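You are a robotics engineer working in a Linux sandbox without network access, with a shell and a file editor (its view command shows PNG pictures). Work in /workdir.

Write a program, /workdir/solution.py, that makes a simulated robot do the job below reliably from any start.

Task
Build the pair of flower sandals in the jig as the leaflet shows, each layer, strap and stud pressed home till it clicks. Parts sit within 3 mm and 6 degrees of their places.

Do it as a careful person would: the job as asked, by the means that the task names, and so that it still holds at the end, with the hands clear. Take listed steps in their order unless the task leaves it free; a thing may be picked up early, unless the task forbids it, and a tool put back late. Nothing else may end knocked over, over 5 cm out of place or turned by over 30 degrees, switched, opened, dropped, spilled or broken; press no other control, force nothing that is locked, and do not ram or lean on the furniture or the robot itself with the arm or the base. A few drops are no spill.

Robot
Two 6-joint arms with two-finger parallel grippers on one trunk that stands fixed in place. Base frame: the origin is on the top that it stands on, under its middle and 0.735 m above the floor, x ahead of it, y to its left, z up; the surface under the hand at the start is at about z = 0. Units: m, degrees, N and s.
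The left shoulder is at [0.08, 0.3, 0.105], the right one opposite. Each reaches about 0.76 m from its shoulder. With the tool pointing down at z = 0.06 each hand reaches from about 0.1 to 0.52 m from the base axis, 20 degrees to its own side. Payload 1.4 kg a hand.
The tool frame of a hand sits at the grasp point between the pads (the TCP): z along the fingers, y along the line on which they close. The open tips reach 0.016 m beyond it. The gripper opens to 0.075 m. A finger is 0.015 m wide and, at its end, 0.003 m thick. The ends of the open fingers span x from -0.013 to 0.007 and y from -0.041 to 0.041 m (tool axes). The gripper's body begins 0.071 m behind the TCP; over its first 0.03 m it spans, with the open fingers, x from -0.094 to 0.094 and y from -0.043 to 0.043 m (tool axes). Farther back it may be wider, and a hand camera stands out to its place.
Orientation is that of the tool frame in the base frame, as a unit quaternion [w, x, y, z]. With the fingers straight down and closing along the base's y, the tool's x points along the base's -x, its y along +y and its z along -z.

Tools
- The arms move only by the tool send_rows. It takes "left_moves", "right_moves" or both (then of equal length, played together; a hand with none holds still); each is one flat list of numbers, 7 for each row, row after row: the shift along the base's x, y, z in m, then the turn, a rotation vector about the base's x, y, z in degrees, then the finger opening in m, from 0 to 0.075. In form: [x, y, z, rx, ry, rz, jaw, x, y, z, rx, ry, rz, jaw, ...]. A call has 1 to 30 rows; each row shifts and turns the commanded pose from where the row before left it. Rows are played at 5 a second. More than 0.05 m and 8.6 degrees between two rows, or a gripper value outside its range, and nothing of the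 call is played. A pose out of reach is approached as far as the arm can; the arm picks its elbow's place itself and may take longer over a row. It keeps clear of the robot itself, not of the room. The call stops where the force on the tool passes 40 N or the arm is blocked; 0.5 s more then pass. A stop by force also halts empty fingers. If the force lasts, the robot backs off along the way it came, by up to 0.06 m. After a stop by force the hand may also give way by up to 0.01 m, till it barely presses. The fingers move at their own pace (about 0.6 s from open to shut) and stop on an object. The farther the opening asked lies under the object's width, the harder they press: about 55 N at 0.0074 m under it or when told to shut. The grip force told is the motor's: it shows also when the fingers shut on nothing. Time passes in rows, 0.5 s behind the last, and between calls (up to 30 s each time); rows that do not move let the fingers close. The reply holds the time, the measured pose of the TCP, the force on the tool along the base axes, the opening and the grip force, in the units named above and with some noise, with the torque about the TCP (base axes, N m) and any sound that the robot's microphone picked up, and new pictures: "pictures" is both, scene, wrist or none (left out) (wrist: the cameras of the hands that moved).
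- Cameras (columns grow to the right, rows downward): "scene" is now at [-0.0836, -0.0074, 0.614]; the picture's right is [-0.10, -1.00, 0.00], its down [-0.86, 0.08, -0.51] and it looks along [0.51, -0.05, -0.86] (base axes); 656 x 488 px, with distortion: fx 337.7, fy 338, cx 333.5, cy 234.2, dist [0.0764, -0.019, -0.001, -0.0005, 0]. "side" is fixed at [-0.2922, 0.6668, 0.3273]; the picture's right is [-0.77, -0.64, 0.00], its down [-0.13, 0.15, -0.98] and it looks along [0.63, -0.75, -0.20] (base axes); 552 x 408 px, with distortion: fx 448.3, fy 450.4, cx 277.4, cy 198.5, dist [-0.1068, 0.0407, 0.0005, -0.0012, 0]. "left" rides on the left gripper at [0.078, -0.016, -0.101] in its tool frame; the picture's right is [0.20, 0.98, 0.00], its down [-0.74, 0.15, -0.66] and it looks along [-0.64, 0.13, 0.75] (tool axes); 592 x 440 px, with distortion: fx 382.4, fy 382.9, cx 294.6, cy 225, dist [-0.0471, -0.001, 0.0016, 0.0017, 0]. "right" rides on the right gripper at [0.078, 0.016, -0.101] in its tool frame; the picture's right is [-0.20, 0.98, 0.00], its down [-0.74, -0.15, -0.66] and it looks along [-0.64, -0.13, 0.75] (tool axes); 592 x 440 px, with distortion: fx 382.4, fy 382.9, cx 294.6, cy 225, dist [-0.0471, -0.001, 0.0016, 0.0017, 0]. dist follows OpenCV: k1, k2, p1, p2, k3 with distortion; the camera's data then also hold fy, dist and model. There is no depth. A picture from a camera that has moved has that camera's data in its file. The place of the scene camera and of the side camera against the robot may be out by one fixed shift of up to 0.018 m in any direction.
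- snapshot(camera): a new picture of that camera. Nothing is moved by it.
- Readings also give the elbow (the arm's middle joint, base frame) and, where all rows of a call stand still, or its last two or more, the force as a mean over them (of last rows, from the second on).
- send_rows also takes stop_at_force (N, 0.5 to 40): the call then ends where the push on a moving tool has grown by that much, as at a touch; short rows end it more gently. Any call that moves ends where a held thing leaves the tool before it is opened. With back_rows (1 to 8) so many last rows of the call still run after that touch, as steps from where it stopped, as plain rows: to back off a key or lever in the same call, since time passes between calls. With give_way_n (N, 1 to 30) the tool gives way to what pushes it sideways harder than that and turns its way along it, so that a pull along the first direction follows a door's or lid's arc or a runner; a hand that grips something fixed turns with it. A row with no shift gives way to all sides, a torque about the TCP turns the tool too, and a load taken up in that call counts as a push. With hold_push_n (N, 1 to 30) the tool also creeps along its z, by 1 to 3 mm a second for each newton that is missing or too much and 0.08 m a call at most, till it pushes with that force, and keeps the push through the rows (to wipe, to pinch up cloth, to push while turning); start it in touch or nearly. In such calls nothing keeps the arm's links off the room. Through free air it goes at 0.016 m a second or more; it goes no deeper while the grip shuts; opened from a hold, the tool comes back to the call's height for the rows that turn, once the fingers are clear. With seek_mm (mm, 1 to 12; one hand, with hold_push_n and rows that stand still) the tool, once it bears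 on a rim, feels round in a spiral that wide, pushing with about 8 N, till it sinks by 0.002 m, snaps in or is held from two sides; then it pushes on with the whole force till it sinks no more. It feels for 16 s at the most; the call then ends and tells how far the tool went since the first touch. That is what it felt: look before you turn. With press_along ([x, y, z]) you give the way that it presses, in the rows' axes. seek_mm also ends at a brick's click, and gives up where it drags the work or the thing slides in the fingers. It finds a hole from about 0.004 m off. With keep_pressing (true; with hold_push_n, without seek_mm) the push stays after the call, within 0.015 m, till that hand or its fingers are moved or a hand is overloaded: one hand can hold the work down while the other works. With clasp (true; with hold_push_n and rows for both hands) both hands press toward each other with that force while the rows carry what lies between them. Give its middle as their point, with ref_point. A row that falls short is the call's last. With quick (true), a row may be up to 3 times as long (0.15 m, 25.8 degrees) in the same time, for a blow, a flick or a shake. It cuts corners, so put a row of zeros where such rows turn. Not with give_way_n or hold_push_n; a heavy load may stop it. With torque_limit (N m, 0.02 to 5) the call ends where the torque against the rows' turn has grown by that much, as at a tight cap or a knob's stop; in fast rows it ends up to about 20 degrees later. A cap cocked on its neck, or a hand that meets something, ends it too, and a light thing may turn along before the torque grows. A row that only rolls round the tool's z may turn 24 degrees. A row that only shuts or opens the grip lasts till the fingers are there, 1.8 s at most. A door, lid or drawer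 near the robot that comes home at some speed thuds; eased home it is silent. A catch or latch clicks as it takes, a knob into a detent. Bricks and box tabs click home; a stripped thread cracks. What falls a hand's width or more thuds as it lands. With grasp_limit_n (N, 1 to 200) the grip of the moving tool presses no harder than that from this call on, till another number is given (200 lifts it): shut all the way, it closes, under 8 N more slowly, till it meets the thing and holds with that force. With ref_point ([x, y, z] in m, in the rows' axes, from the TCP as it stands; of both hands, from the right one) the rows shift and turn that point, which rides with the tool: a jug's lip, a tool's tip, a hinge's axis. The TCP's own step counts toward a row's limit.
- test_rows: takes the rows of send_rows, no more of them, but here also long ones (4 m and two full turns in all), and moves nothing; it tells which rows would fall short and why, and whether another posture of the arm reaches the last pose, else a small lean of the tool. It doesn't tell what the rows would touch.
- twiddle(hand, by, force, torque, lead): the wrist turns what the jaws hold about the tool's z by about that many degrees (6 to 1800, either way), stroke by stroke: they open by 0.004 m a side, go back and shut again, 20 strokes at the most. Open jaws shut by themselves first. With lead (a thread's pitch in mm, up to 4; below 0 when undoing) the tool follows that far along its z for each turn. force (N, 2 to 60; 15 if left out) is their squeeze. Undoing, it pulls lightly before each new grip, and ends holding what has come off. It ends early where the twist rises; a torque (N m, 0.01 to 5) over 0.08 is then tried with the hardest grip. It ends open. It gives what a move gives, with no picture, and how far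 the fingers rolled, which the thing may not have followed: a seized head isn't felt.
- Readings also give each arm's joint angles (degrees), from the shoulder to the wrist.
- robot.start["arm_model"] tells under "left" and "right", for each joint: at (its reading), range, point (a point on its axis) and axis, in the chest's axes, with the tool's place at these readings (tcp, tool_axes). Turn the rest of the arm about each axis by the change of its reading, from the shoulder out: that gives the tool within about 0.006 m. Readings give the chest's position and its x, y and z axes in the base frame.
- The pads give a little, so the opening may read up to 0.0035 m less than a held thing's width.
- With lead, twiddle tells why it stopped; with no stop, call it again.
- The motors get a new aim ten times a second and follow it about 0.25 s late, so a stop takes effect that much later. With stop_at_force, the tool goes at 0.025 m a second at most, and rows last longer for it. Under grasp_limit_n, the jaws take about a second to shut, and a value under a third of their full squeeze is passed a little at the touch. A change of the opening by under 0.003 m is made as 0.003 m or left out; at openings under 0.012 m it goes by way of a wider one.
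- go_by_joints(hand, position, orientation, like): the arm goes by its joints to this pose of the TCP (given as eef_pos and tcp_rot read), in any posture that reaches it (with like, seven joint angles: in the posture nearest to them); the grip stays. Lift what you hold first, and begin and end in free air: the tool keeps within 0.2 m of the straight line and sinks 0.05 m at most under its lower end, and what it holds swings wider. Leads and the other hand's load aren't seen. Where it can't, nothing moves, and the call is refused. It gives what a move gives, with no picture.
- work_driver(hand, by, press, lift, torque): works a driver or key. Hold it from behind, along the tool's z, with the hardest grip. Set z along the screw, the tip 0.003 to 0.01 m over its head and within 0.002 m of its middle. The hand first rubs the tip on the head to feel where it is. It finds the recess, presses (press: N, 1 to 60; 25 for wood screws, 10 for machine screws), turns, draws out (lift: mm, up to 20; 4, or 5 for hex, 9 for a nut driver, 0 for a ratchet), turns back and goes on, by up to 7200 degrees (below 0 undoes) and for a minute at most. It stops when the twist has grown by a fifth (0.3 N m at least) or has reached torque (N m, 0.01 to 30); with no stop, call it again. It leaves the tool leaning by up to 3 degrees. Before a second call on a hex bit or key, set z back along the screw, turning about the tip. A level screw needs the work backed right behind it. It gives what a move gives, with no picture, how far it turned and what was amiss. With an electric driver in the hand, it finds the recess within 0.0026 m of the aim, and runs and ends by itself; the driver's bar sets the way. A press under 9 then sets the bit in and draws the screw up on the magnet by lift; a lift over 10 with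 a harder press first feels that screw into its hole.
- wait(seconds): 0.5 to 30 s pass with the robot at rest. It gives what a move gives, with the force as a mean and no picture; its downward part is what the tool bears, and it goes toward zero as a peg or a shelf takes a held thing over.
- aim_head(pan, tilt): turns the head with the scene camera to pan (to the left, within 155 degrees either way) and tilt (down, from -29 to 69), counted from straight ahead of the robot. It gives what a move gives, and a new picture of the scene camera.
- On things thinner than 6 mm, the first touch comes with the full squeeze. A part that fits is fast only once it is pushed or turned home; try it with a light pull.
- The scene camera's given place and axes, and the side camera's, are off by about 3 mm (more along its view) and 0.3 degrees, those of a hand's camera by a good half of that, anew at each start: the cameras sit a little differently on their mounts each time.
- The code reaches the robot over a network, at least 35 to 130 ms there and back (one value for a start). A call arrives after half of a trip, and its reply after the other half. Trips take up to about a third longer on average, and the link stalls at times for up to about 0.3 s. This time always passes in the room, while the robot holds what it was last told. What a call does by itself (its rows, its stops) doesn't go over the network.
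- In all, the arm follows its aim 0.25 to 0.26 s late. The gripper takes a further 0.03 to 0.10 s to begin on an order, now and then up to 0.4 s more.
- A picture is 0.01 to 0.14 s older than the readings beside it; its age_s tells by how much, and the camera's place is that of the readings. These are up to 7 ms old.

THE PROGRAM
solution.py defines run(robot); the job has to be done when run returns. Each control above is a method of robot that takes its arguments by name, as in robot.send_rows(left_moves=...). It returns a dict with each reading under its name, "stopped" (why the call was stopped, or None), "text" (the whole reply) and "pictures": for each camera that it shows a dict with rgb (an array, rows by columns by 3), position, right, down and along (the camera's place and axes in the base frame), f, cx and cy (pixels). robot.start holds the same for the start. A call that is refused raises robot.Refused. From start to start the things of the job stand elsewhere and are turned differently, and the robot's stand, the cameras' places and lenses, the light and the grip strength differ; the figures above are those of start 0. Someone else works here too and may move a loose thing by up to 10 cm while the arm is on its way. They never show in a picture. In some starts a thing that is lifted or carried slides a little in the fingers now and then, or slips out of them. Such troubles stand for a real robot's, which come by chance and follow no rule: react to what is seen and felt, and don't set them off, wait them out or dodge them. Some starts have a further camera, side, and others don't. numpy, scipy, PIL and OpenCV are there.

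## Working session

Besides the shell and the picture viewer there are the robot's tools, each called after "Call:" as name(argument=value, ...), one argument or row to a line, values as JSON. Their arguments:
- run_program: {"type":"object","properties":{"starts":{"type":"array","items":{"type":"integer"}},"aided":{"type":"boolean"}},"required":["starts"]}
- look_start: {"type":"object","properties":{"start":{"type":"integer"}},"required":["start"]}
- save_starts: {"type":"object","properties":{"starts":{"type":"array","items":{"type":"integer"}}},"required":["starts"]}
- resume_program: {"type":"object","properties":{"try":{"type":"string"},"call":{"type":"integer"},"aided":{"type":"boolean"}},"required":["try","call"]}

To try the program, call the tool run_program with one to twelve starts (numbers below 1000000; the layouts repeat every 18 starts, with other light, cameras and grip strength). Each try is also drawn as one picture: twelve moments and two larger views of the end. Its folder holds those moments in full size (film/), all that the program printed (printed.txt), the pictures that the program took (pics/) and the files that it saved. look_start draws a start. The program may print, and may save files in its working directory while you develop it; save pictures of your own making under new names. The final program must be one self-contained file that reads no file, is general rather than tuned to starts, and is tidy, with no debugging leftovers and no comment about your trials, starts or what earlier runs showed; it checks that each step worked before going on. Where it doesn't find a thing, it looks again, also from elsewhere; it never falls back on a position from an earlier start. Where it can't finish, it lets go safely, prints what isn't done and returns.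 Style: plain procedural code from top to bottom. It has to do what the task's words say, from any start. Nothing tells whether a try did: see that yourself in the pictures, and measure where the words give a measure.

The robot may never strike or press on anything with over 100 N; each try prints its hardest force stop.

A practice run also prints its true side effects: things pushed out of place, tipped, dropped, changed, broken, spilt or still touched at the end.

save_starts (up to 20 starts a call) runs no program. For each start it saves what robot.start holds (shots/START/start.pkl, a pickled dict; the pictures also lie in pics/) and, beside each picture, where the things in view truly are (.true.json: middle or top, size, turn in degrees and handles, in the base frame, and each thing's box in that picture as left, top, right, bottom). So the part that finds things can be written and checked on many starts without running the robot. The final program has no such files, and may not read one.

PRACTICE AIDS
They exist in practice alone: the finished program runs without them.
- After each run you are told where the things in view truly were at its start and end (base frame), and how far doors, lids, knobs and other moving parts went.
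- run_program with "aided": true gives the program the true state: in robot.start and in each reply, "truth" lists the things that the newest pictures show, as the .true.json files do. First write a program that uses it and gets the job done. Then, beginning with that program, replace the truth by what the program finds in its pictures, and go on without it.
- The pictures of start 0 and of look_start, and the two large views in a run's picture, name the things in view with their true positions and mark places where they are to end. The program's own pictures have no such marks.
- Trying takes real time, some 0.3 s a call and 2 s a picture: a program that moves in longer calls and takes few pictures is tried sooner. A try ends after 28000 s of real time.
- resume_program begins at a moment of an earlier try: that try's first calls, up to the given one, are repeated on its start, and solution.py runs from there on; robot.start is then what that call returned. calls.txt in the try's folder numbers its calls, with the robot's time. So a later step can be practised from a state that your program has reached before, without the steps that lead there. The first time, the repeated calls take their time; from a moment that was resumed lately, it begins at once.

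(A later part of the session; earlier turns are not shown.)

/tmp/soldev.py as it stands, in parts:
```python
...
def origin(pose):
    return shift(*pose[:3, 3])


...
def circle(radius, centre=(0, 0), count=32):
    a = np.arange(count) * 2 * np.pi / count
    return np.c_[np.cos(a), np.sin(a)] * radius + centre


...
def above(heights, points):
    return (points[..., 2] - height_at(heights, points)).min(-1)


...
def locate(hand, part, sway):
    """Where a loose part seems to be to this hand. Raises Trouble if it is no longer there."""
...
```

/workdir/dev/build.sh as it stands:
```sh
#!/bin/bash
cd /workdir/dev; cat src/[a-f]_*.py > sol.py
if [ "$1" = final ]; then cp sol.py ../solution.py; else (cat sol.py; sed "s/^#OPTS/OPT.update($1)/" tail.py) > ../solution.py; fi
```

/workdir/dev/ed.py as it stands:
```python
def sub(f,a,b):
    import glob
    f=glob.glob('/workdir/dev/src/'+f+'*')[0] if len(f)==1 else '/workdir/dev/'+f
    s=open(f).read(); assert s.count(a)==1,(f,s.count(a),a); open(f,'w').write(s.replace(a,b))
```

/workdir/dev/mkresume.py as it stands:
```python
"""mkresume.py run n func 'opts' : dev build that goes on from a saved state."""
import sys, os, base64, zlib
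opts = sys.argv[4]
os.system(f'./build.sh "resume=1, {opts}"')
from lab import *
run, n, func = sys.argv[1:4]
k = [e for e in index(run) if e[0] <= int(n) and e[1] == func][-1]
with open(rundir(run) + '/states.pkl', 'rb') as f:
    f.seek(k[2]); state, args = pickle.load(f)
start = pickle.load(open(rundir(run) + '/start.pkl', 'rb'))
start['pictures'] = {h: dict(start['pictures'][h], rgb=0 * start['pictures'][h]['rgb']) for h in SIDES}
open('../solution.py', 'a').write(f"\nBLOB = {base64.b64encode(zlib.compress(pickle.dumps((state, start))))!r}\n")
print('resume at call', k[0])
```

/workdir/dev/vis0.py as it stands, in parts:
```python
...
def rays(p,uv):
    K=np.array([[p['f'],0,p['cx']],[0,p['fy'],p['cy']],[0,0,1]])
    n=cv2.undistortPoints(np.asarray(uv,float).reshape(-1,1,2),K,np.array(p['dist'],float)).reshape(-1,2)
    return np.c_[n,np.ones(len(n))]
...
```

View /workdir/view/a.png

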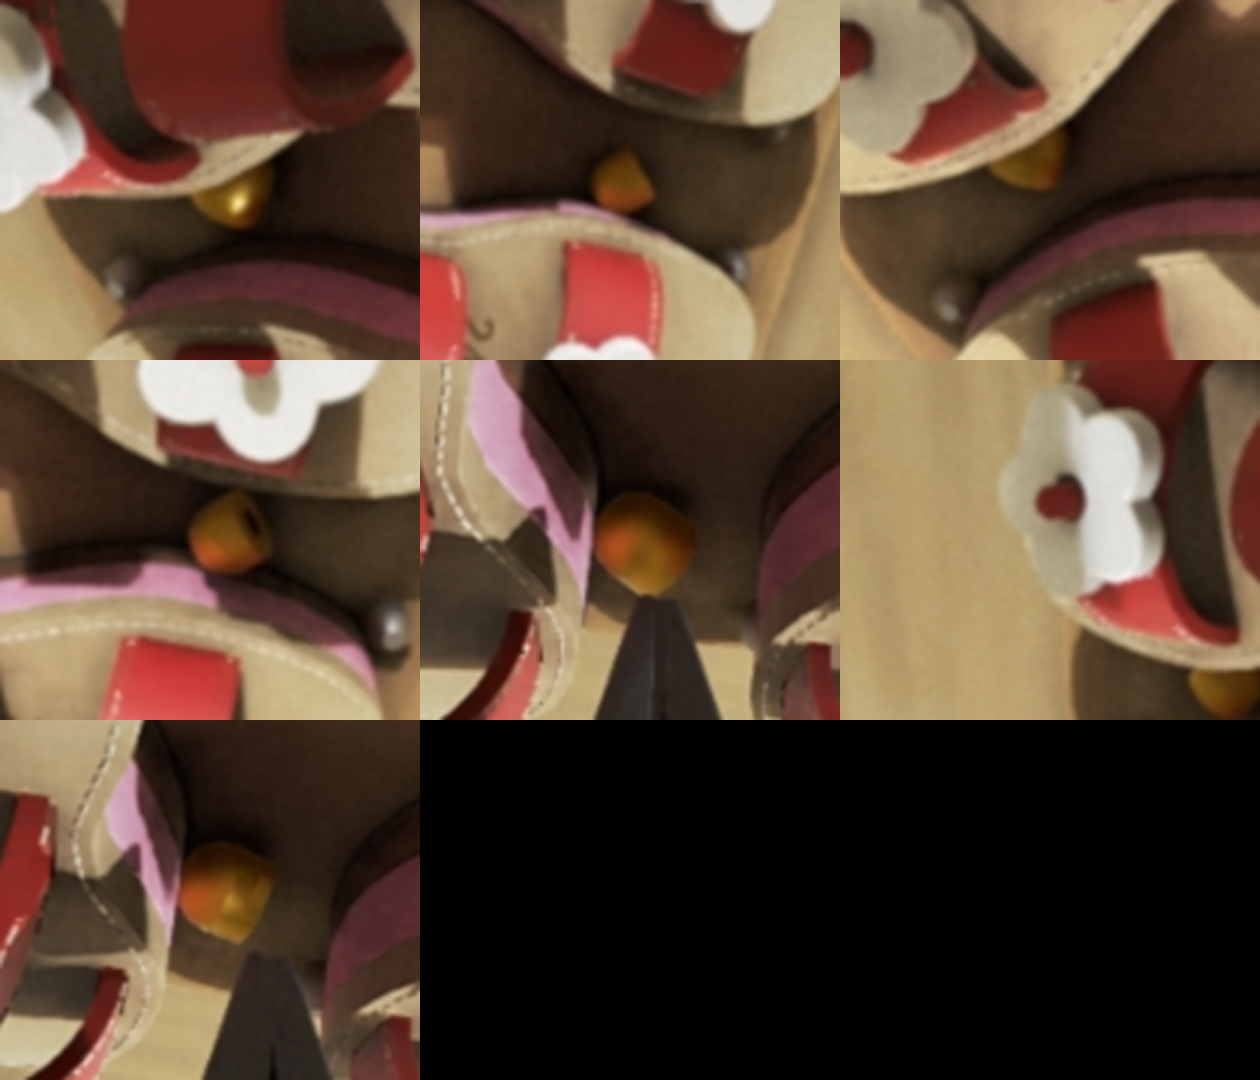

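```bash
cd /workdir/dev && python - <<'E'
from ed import sub
sub('e',"""    middle, lowest = points.mean(0) * (1, 1, 0), points[:, 2].min()
    best = (np.inf, None, None, None)
    for heading, length in product(range(0, 360, 15), (25, 55, 90, 130)):""",
"""    middle, lowest, height = points.mean(0) * (1, 1, 0), points[:, 2].min(), min(5, 0.33 * np.ptp(points[:, 2]))
    maps['tight'], best = maps['tips'], (np.inf, None, None, None)
    for heading, length in product(range(0, 360, 15), (35, 60, 90, 130)):""")
sub('e',"lowest + 1.5 + np.abs(tilts) / 11)","lowest + height + np.abs(tilts) / 11)")
sub('e',"0, dict(maps, tight=maps['tips'])).max()","0, maps).max()")
sub('e',"> lowest + 1).mean()","> lowest + 3).mean()")
sub('f',"""    beside = inv(part['pose']) @ start
""","""    beside = inv(origin(part['pose'])) @ start
""")
sub('f',"start = locate(hand, part, 5) @ beside","start = origin(locate(hand, part, 5)) @ beside")
sub('d',"""        likeness = 2.0 * (above(heights, np.linspace(point + 25 * rays, eyes, 30, axis=1)) < 0) + (rays[:, 2] < 0.7)
""","""        barred = [above(heights, np.linspace(point + 25 * rays + (x, y, 0), eyes, 40, axis=1)) < 0
                  for x, y in circle(5, count=6)]
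        likeness = 3 * (np.mean(barred, 0) - np.mean(barred, 0).min()) + (rays[:, 2] < 0.7)
""")
E
python mkresume.py 30_49 936 fit_part ""
```

```text
resume at call 936
```

Call:
resume_program(
  try="030_start49",
  call=936,
  aided=true,
)

```text
start 49: the program ran to its end; ended at 3196 s after 707 calls; force stops 1, the hardest at 40 N; side effects: pair pearl left is still touched; picture: runs/033_start49/film.png
truly, at the start (base frame, m): left tread sole middle [0.282, 0.122, 0.007], turned -4.0 degrees; heel cushion middle [0.489, 0.026, 0.007], turned -62.0 degrees; strap flower middle [0.454, -0.079, 0.003], turned 101.0 degrees; right tread sole middle [0.281, -0.209, 0.007], turned 2.0 degrees; heel cushion middle [0.171, 0.03, 0.007], turned -117.0 degrees; strap flower middle [0.466, -0.42, 0.003], turned 72.0 degrees; left midsole middle [0.465, 0.13, 0.009], turned 0.0 degrees; left footbed middle [0.28, 0.261, 0.016], turned -4.0 degrees; left toe strap middle [0.572, 0.245, 0.011], turned 25.0 degrees; left instep strap middle [0.475, 0.205, 0.011], turned -45.0 degrees; flower stud middle [0.492, 0.066, 0.006], turned -105.0 degrees; right midsole middle [0.461, -0.207, 0.009], turned -3.0 degrees; right footbed middle [0.313, -0.337, 0.016], turned -28.0 degrees; right toe strap middle [0.556, -0.322, 0.011], turned -122.0 degrees; right instep strap middle [0.447, -0.29, 0.011], turned -98.0 degrees; flower stud middle [0.498, -0.373, 0.006], turned -52.0 degrees
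truly, at the end (base frame, m): left tread sole middle [0.304, 0.007, 0.021], turned 1.0 degrees; heel cushion middle [0.257, -0.088, 0.036], turned -126.0 degrees; strap flower middle [0.333, -0.088, 0.075], turned -72.0 degrees; right tread sole middle [0.305, -0.087, 0.021], turned -1.0 degrees; heel cushion middle [0.256, 0.007, 0.036], turned -113.0 degrees; strap flower middle [0.331, 0.008, 0.075], turned -137.0 degrees; left midsole middle [0.304, 0.007, 0.031], turned 1.0 degrees; left footbed middle [0.304, 0.007, 0.039], turned 1.0 degrees; left toe strap middle [0.332, 0.008, 0.06], turned 1.0 degrees; left instep strap middle [0.288, 0.009, 0.059], turned 1.0 degrees; flower stud middle [0.329, 0.0, 0.118], turned 158.0 degrees; right midsole middle [0.305, -0.087, 0.031], turned -1.0 degrees; right footbed middle [0.305, -0.087, 0.039], turned -1.0 degrees; right toe strap middle [0.332, -0.087, 0.06], turned -1.0 degrees; right instep strap middle [0.289, -0.089, 0.059], turned -1.0 degrees; flower stud middle [0.498, -0.373, 0.006], turned -52.0 degrees
the left stud can be neither grasped nor pushed clear
the left stud can be neither grasped nor pushed clear
the left stud is not where it was
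the left stud is not where it was
the left stud is not where it was
the left stud does not go in
the left stud is not where it was
the jig cannot be made out
Traceback (most recent call last):
  File "solution.py", line 2218, in run
    resume(Spy(robot))
    ~~~~~~^^^^^^^^^^^^
  File "solution.py", line 2235, in resume
    if not part['home']: persist(fit_part, part)
                         ~~~~~~~^^^^^^^^^^^^^^^^
  File "solution.py", line 1887, in persist
    raise Trouble('giving up')
<run_path>.Trouble: giving up
```

```bash
cd /workdir/dev && ./build.sh && wc -l ../solution.py && cat dryall.sh && cat tr.sh && ls
```

```text
2238 ../solution.py
cd /workdir/dev; (OMP_NUM_THREADS=1 timeout 570 python dry.py 0 1 2 3 4 5 6 7 8 > /tmp/a.txt 2>&1 &  OMP_NUM_THREADS=1 timeout 570 python dry.py 9 10 11 12 13 14 15 16 17 > /tmp/b.txt 2>&1; wait); cat /tmp/a.txt /tmp/b.txt | grep -v "^giving\|^Both\|^Not done" | uniq -c | cut -c5-130
#!/bin/bash
# tr.sh run_start from to [grep -v pattern]
d=/workdir/runs/$(printf %03d ${1%_*})_start${1#*_}
awk -v a=$2 -v b=$3 '$1>=a && $1<=b' $d/trace.txt | grep -v "${4:-XXX}" | sed -E 's/^ *([0-9]+) +[0-9.]+ +/\1 /; s/ +/ /g; s/\[ /[/g; s/ \]/]/g; s/-0\.([] ])/0\1/g; s/\.([] ])/\1/g' | cut -c1-150
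armfit.py
ba.pkl
ba.py
ba1.py
ba2.py
ba3.py
ba4.py
ba5.py
ba6.py
ba7.py
ba_1.pkl
ba_2.pkl
ba_3.pkl
ba_4.pkl
base.py
build.sh
dry.py
dryall.sh
e1.py
e10.py
e2.py
e3.py
e5.py
e6.py
e7.py
e8.py
e9.py
ed.py
final_024.py
fitfinger.py
jigs.pkl
jigs2.pkl
k0.py
kin.py
lab.py
lf.py
m1.py
m2.py
mem.py
mesh.py
mkresume.py
outline0.npy
outline1.npy
q1.py
q10.py
q11.py
q12.py
q2.py
q20.py
q3.py
q30.py
q31.py
q32.py
q33.py
q34.py
q35.py
q36.py
q4.py
q40.py
q41.py
q42.py
q43.py
q5.py
q6.py
q7.py
q8.py
q9.py
sol.py
src
src_016
src_019
src_023
src_027
src_030
t.py
t1.py
t10.py
t11.py
t12.py
t2.py
t3.py
t4.py
t5.py
t6.py
t7.py
t8.py
t9.py
tail.py
tr.sh
util.py
vis0.py
x0.py
```

```bash
cd /workdir/dev && bash dryall.sh
```

```text
  1 0 calls 442 pics 167 clock 786 picks 22 cpu 40
  1 1 calls 460 pics 173 clock 818 picks 24 cpu 53
  1 2 calls 493 pics 193 clock 870 picks 27 cpu 49
  1   unseen right instep strap
  1 3 calls 399 pics 154 clock 706 picks 20 cpu 39
  1 4 calls 431 pics 167 clock 741 picks 22 cpu 44
  1 5 calls 483 pics 180 clock 864 picks 25 cpu 42
  1 6 calls 455 pics 171 clock 811 picks 23 cpu 34
  1 7 calls 468 pics 174 clock 843 picks 24 cpu 42
  1 8 calls 452 pics 171 clock 803 picks 23 cpu 43
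  1 9 calls 455 pics 172 clock 836 picks 23 cpu 41
  1 10 calls 460 pics 174 clock 797 picks 24 cpu 45
  1 11 calls 448 pics 177 clock 785 picks 24 cpu 39
  1 12 calls 446 pics 170 clock 788 picks 23 cpu 49
  1 13 calls 457 pics 172 clock 826 picks 23 cpu 40
  1 14 calls 439 pics 164 clock 788 picks 22 cpu 38
  1 15 calls 463 pics 177 clock 823 picks 24 cpu 41
  1 16 calls 452 pics 169 clock 812 picks 23 cpu 38
  1 17 calls 469 pics 176 clock 844 picks 24 cpu 47
```

```bash
cd /workdir/dev && ls /workdir/runs | tail -5; wc -l /workdir/runs/033_start49/trace.txt; cat /workdir/runs/033_start49/printed.txt | head -30; bash tr.sh 33_49 0 100000 | grep -v " go \| look \| travel" | tail -120 | cut -c1-140
```

```text
030_start50
030_start51
031_start49
032_start49
033_start49
722 /workdir/runs/033_start49/trace.txt
the left stud can be neither grasped nor pushed clear
the left stud can be neither grasped nor pushed clear
the left stud is not where it was
the left stud is not where it was
the left stud is not where it was
the left stud does not go in
the left stud is not where it was
the jig cannot be made out
Traceback (most recent call last):
  File "solution.py", line 2218, in run
    resume(Spy(robot))
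    ~~~~~~^^^^^^^^^^^^
  File "solution.py", line 2235, in resume
    if not part['home']: persist(fit_part, part)
                         ~~~~~~~^^^^^^^^^^^^^^^^
  File "solution.py", line 1887, in persist
    raise Trouble('giving up')
<run_path>.Trouble: giving up

458 fit jig 15 q=0.46 n=1080 [0.4 0 0.4 0 -0.2 0]
458 fit tread 7 q=0.34 n=478 [0.4 1.6 0 0 0 0.6]
458 aim [-0.3 -0.1 -9.8 -0.2 0.3 0] slip [0.5 0.8 0 0 0 0]
463 push 5 [28.7 42.9 97.8] F [0 1.1 5.7] w 12.4
464 push 10 [29.4 42.8 97.1] F [0.1 0.4 10.2] w 12.4
465 push 16 [31.3 42.5 91.8] F [-1.5 -0.3 16.4] w 12.4
466 push 22 [31.7 42 90.8] F [-4.5 -2.7 21.4] w 12.4
467 push 27 [30.7 40.7 85.9] F [-5.1 -1.2 25.7] w 12.4
468 fit stud 1 q=0.73 n=15 [0.2 -0.2 0 0 0 0]
468 fit stud 1 q=0.73 n=15 [0.2 -0.3 0 0 0 0]
468 fit jig 15 q=0.35 n=1008 [-0.1 -2.4 0.7 0.2 0.3 0.1]
468 fit tread 7 q=0.41 n=424 [0.1 0 -0.1 0 0 0.1]
468 aim [-2.5 3.3 9.8 0 2.2 0.1] slip [0.7 0.7 0 0 0 0]
472 fit stud 1 q=0.80 n=15 [0.4 -0.1 0 0 0 0]
472 fit jig 15 q=0.47 n=1014 [0.1 1 -0.3 0.1 -0.1 -0.2]
472 fit tread 7 q=0.29 n=456 [-0.1 1.4 0.1 0 0 0.2]
472 aim [3 -0.2 -7.4 -0.1 -0.9 0] slip [0.6 0.5 0 0 0 0]
474 fit stud 1 q=0.87 n=15 [0.3 0.1 0 0 0 0]
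474 fit jig 15 q=0.42 n=1036 [0.6 0.1 -0.7 0.1 -0.2 -0.1]
474 fit tread 7 q=0.31 n=466 [0.3 1.6 0.1 -0.1 0 0.3]
474 aim [1.4 -0.7 -8.9 -0.2 -0.5 0] slip [0.4 0.6 0 0 0 0]
478 fit stud 1 q=0.67 n=15 [0.1 0.1 0 0 0 0]
478 fit stud 1 q=0.73 n=15 [0.1 0 0 0 0 0]
478 fit jig 15 q=0.44 n=1058 [0.9 -0.3 -0.6 0 -0.1 -0.2]
478 fit tread 7 q=0.29 n=476 [0.3 1.5 -0.1 -0.1 -0.1 0.4]
478 aim [0 -0.8 -9 0.1 -0.1 0.2] slip [0.5 0.8 0 0 0 0]
483 push 5 [29.4 42.7 97.5] F [-0.5 1.4 4.8] w 12.4
484 push 10 [30.5 42.6 96.1] F [0.4 1 8.9] w 12.4
485 push 16 [32.2 42.1 91.6] F [-2.3 1.3 16.7] w 12.8
486 push 22 [32.6 41.7 90.6] F [-4.5 -0.6 21] w 12.8
487 push 27 [32 40.3 86.3] F [-3.9 -0.9 25.5] w 12.8
488 fit stud 1 q=0.44 n=16 [0.2 0.1 0 0 0 0]
488 fit stud 1 q=0.59 n=17 [0.1 0 0 0 0 0]
488 fit jig 15 q=0.34 n=1020 [0 -2.8 1.7 -0.1 0.3 0]
488 fit tread 7 q=0.45 n=415 [0.4 0.1 -0.1 0 -0.1 0.4]
488 aim [-3.9 3.8 9.7 0.2 2.4 0] slip [0.5 0.7 0 0 0 0]
492 back_off
492 fit_part left stud
492 deliver
492 put_down [-140 12.2 0.8 0 0 1.2] [-140 12.2 0 0 0 1.2]
494 fit stud 1 q=0.53 n=15 [-0.4 -0.1 0 0 0 0]
494 fit stud 1 q=0.53 n=15 [-0.4 -0.1 0 0 0 0]
496 fit stud 1 q=0.53 n=15 [-0.4 -0.1 0 0 0 0]
496 fit stud 1 q=0.53 n=15 [-0.4 -0.1 0 0 0 0]
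498 fingers 28 -> 28.4 0.2
499 search left stud
499 survey array(1007, 3)
545 make_out left stud [-139.2 10 6.4]
552 guess 0.3 0.61 [-137.8 8.7 1 -0.1 0 0.3]
552 guess 8 0.67 [-141 9 2.9 -3.9 42.1 -3.7]
552 guess 8 0.72 [-135.9 9.8 2 34.6 6.2 -153]
552 guess 8 0.74 [-135.8 9.6 2.3 -38.1 -5.7 173.8]
552 guess 8 0.73 [-136 9.5 1.8 31.4 1.3 -138]
552 guess 8 0.67 [-134.8 8.8 2.5 55.4 -1.6 -157.4]
552 made out [-135.8 9.6 2.9 -38.1 -5.7 173.8] tilt 25 level True truth [166 -30 7] yaw 178.0 tilt 98 z [-0.003, 0.016] | mine [164.2 -32.9 
552 plan left stud left grip [-1.4 -0.4 17.5 0 0 -165] seating False 1.1s
552 pick left stud left grip [-1.4 -0.4 17.5 0 0 -165] seating False
553 fingers 28 -> 28.0 0.0
556 fit stud 1 q=0.43 n=44 [-1.5 0.4 -0.1 0 0 5.1]
556 TROUBLE locate the left stud is not where it was
556 back_off
557 fingers 42 -> 42.0 0.2
557 fit_part left stud
557 search left stud
557 survey array(1007, 3)
608 make_out left stud [-138.8 10.5 6.4]
616 guess 8 0.91 [-138.2 14.9 6.2 78.2 67.7 -58.2]
616 guess 8 0.91 [-138.4 15.6 7.2 72.9 75.9 -65.6]
616 guess 8 0.92 [-138.3 15.3 6.9 69.8 79.8 -69.6]
616 guess 8 0.92 [-138.3 15.1 6.6 77.3 68.8 -59.4]
616 guess 8 0.62 [-139.9 14.6 5.1 51.4 65.5 -52.4]
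616 made out [-138.3 15.3 7.6 69.8 79.8 -69.6] tilt 97 level True truth [166 -30 7] yaw 178.0 tilt 98 z [-0.003, 0.016] | mine [161.7 -27.2 
616 plan left stud right grip [-12.3 0 3.7 -132.7 0 121.6] seating False 2.8s
616 pick left stud right grip [-12.3 0 3.7 -132.7 0 121.6] seating False
617 fingers 28 -> 28.0 0.1
621 fit stud 1 q=1.00 n=56 [-1.1 0.5 0.1 0 0 0.3]
621 located [-139.4 15.7 7.7 69.5 80 -69.4] truth [166 -30 7] yaw 178.0 tilt 98 z [-0.003, 0.016] | mine [160.6 -26.8 7.6]
623 fit stud 1 q=0.98 n=52 [-0.7 0.1 0.1 0 0 0.2]
623 located [-140 15.9 7.7 69.3 80.1 -69.2] truth [166 -30 7] yaw 178.0 tilt 98 z [-0.003, 0.016] | mine [160 -26.6 7.6]
628 fingers 0 -> 12.4 37.7
630 fit stud 1 q=1.00 n=21 [0.9 0 0 0 0 0]
630 deliver
630 put_down [-152.5 5.2 8.4 41.4 88.2 -38] [-152.5 5.2 7.4 41.4 88.2 -38]
632 fit stud 1 q=1.00 n=21 [0.9 0 0 0 0 0]
634 fit stud 1 q=1.00 n=21 [0.9 0 0 0 0 0]
636 fingers 28 -> 28.4 0.0
637 search left stud
637 survey array(1007, 3)
681 make_out left stud [-149 2.3 6.6]
688 guess 0.3 0.69 [-148 0.4 0.1 0.2 0 5.6]
688 guess 8 0.57 [-147.9 1 0.5 11 4.9 -162.2]
688 guess 8 0.67 [-148.5 0.7 0.4 3 3.3 16.4]
688 guess 8 0.62 [-148.1 1.2 0.5 11.3 7.2 -142.3]
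688 guess 8 0.57 [-148 0.9 0.5 6.2 0.9 -123.4]
688 guess 8 0.66 [-150.3 -0.5 1.1 -3.6 23.7 39.8]
688 made out [-147.9 1 1 11 4.9 -162.2] tilt 8 level True truth [157 -39 7] yaw -144.0 tilt 98 z [-0.003, 0.016] | mine [152.1 -41.5 1] 4s
688 plan left stud right grip [-1.3 2.2 18.8 -7.9 -13.6 -59.6] seating True 0.9s
688 pick left stud right grip [-1.3 2.2 18.8 -7.9 -13.6 -59.6] seating True
689 fingers 28 -> 28.0 0.0
693 fit stud 1 q=0.69 n=48 [-3.1 3.7 0.1 0 0 -1.1]
693 located [-151 4.7 1.1 11 4.8 -163.3] truth [157 -39 7] yaw -144.0 tilt 98 z [-0.003, 0.016] | mine [149 -37.8 1]
695 fit stud 1 q=0.69 n=48 [-0.2 0.2 0.1 0 0 0]
695 located [-151.2 4.9 1.1 11 4.8 -163.3] truth [157 -39 7] yaw -144.0 tilt 98 z [-0.003, 0.016] | mine [148.8 -37.6 1]
698 fingers 0 -> 12.4 39.7
700 fit stud 1 q=0.53 n=17 [-2 0 0 0 0 0]
700 fit stud 1 q=0.59 n=17 [-2.1 0 0 0 0 0]
700 deliver
700 seat [0 0 0 0 0 135]
700 insert [0 0 0 0 0 135]
703 fit stud 1 q=0.59 n=17 [0.2 0 0 0 0 0]
703 fit stud 1 q=0.65 n=17 [0.2 0 0 0 0 0]
703 fit jig 15 q=0.50 n=540 [3.9 0.1 0.5 -0.4 -0.1 -0.3]
703 fit tread 7 q=0.60 n=448 [0.1 0.1 0 0 -0.1 -0.1]
703 aim [-2.1 2.9 -16.7 0.4 -0.8 -0.2] slip [0.8 -1.6 0.5 0 0 0]
706 fit stud 1 q=0.82 n=17 [-0.1 -0.3 0 0 0 0]
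706 fit jig 15 q=0.25 n=538 [3.3 0.3 -0.7 -0.4 -0.1 0.1]
706 TROUBLE aim_at_seat the jig cannot be made out
706 back_off
707 Traceback (most recent call last):
707 mem 524 cpu 156.774540625 wall 1492.360850095749
```

```bash
cd /workdir/dev && cat q42.py && grep -n "^def " src/d_find.py && awk '/^def views_round/,/^def follow_leads/' src/d_find.py
```

```text
import lab,sys
from lab import *
def redo(run,n0):
    a=restore(run,n0,'make_out'); R=S['robot'].R
    n0=REC['n']; n1=min(e[0] for e in index(run) if e[0]>n0)
    ns=[n for n in range(n0+1,n1+1) if R[n][1].get('pictures')=='wrist'][:3]
    out=[]
    def vr(point,distance,others=()):
        vs=[view_at(run,n) for n in ns]
        for v in vs: anchor(v,others,teach=False)
        out.extend(vs)
        return vs
    lab.views_round=vr
    part=[p for p in S['parts'] if p['name']==a[0]['name']][0]
    lab.make_out(part,a[1])
    return part,out
if __name__=='__main__':
    for x in sys.argv[1:]:
        run,n=x.split(':'); redo(run,int(n))
19:def ground_grid(step, z=0.):
24:def tint(view):
37:def colour_share(views, thing, others=()):
48:def colour_rating(views, thing, others):
52:def ground_edges(views, z, farthest):
65:def match_outline(edges, loop, yaws, count):
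86:def find_jig():
100:def viewpoints(hand, targets, count, nearest, farthest):
114:def in_sight(hand, q, points, border):
123:def visit(hand, q):
134:def calibrate(hand):
150:def survey(targets):
168:def resting(kind, side):
177:def overturned(kind):
182:def best_views(views, thing, count):
190:def rated(views, thing, sway, yaw):
199:def sole_guesses(views, kind, side):
211:def patches(view, kind):
222:def best_leads(found):
231:def blobs(views, kind):
249:def flower_outlines(views):
260:def middle_of(thing):
264:def best_placed(views, things, covariance):
274:def small_guesses(views, kind, side):
293:def found_at(part, pose, level):
300:def identify(views, kinds):
320:def learn_from_soles(views):
331:def refresh(view):
335:def sighting(view, part, sway, teach=False):
347:def table_points(centre=None, radius=0):
353:def views_round(point, distance, others=()):
372:def unclaimed(pose):
377:def fallen_guesses(part, views, point):
398:def all_round_fit(views, thing, lean):
411:def supported(thing):
418:def hides_its_hole(view, stud):
428:def credible(views, things):
432:def make_out(part, point):
447:def mislaid(part, why):
453:def follow_leads(part, views):
465:def search(part):
def views_round(point, distance, others=()):
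    """Three views of a point, from sides as different as can be."""
    q = {hand: viewpoints(hand, point[None], 2500, distance - 30, distance + 40) for hand in S['hands']}
    hand, views = max(q, key=lambda one: len(q[one]) * (1 + (one == S['working']))), []
    if len(q[hand]):
        eyes, heights = (tool_at(hand, q[hand]) @ S['mount'][hand])[:, :3, 3], chart()['tips']
        rays = unit(eyes - point)
        barred = [above(heights, np.linspace(point + 25 * rays + (x, y, 0), eyes, 40, axis=1)) < 0
                  for x, y in circle(5, count=6)]
        likeness = 3 * (np.mean(barred, 0) - np.mean(barred, 0).min()) + (rays[:, 2] < 0.7)
        for _ in range(3):
            best = np.argmin(likeness)
            likeness = np.maximum(likeness, rays @ rays[best])
            views += visit(hand, q[hand][best])
    for view in views:
        anchor(view, others, teach=False)
    return views


def unclaimed(pose):
    """Whether no known sole lies at this place."""
    return all(norm(pose[:2, 3] - thing['pose'][:2, 3]) > 20 for thing in known() if thing['kind'] in SOLES)


def fallen_guesses(part, views, point):
    """Sets of poses near a point that a part may have, level or any way up, each with the doubt in their lean."""
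    kind, side = part['kind'], part['side']
    if kind in SOLES:
        edges = {z: ground_edges(views, z + KINDS[kind]['top'], 480) for z in (0, STAND, 22, 34)}
        upright, mirrored = ([shift(z=z) @ pose for z in edges
                              for _, pose in match_outline(edges[z], sole_outline(seeming), range(0, 360, 5), 6)
                              if norm(pose[:2, 3] - point[:2]) < 90] for seeming in (side, -side))
        return (upright, 0.3), (upright, 8), ([pose @ overturned(kind) for pose in filter(unclaimed, mirrored)], 8)
    cloud = point + np.mgrid[-24:25:2, -24:25:2, -24:25:2].reshape(3, -1).T
    votes = sum(sample(patches(view, kind), pixels(view, cloud)) for view in views) * (cloud[:, 2] > 0)
    middle, own = shift(*cloud[votes == votes.max()].mean(0)), shift(*-shape(kind, side)['skin'].mean(0))
    level = [turn('z', yaw) @ rest for rest in resting(kind, side) for yaw in range(0, 360 // KINDS[kind]['turns'], 15)]
    if kind in ROUND:
        tumbled = [turn('z', yaw) @ turn('y', tilt) for yaw in range(0, 360, 20) for tilt in range(20, 181, 20)]
    else:
        tumbled = twist(np.c_[np.zeros((4000, 3)), Rotation.random(4000, 0).as_rotvec(degrees=True)])
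        tumbled = tumbled[:500] if kind in STRAPS else tumbled[tumbled[:, 2, 2] > 0.5][:150]
    return (middle @ np.array(level) @ own, 0.3), (middle @ np.array(tumbled) @ own, 8)


def all_round_fit(views, thing, lean):
    """A guess fitted to views from several sides, each of which may be a little out of place, with a rating."""
    views, others = [dict(view) for view in views], known()
    for sway in (4, 1.5):
        found = fit(views, [thing], middle_of(thing), spread((sway, sway, sway, lean, lean, 2 * sway)), others, 1000)
        thing = moved([thing], found['motion'])[0]
        each = [fit([view], [thing], middle_of(thing), spread((1, 1, 1, 0.1, 0.1, 0.1)), others) for view in views]
        for view, one in zip(views, each):
            view['pose'] = inv(one['motion']) @ view['pose']
    quality = sum(one['quality'] * one['seen'] for one in each) / (sum(one['seen'] for one in each) + 5)
    return dict(thing, rating=quality * colour_rating(views, thing, others), level=lean < 1)


def supported(thing):
    """Whether a thing rests on what is known, and is neither sunk in it nor afloat."""
    points, maps = carry(thing['pose'], shape(thing['kind'], thing['side'])['edges'][:, 0]), chart()
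    depth = height_at(maps['tips'], points) - points[:, 2]
    return np.mean(depth > 4) < 0.45 and np.mean(depth > -1.5) < 0.9 and above(maps['tight'], skin(thing)) < 4.5


def hides_its_hole(view, stud):
    """Whether a view shows the dark hole in a stud's underside, though this guess has that turned away."""
    middle, red = middle_of(stud)[:3, 3], view['rgb'][..., 0]
    ray = view['pose'][:3, 3] - middle
    scale = view['f'] / norm(ray)
    spots = pixels(view, middle[None]) + scale * np.mgrid[-7:8, -7:8].reshape(2, -1).T
    dark = sample(red, spots) < 0.6 * sample(red, spots[:, None] + scale * circle(4)).min(1)
    return dark.any() and stud['pose'][:3, 2] @ unit(ray) > -0.3


def credible(views, things):
    return [thing for thing in things if thing['kind'] != 'stud' or not any(hides_its_hole(view, thing) for view in views)]


def make_out(part, point):
    """Find how a part lies near a point, whichever way it has fallen."""
    views, guesses = views_round(point, 280 if part['kind'] in SOLES else 190), []
    if len(views) < 2:
        return
    for poses, lean in fallen_guesses(part, views, point):
        things = credible(views, [dict(part, pose=pose) for pose in poses])
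        things = best_placed(views, things, spread((3, 3, 2, lean, lean, 7)))
        guesses += credible(views, [all_round_fit(views, thing, lean) for thing in things[:5]])
    best = max(filter(supported, guesses), key=lambda one: one['rating'] + 0.06 * one['level'], default=None)
    if best and best['rating'] > 0.5:
        on_table = skin(best)[:, 2].min() < 4
        found_at(part, grounded(part, best['pose']) if on_table else best['pose'], best['level'] or part['kind'] in ROUND)


def mislaid(part, why):
    """Note that a part has to be looked for again, farther afield each time. Gives the trouble to raise."""
    part.update(lost=True, misses=part['misses'] + 1)
    return Trouble(f"the {part['name']} {why}")


def follow_leads(part, views):
```

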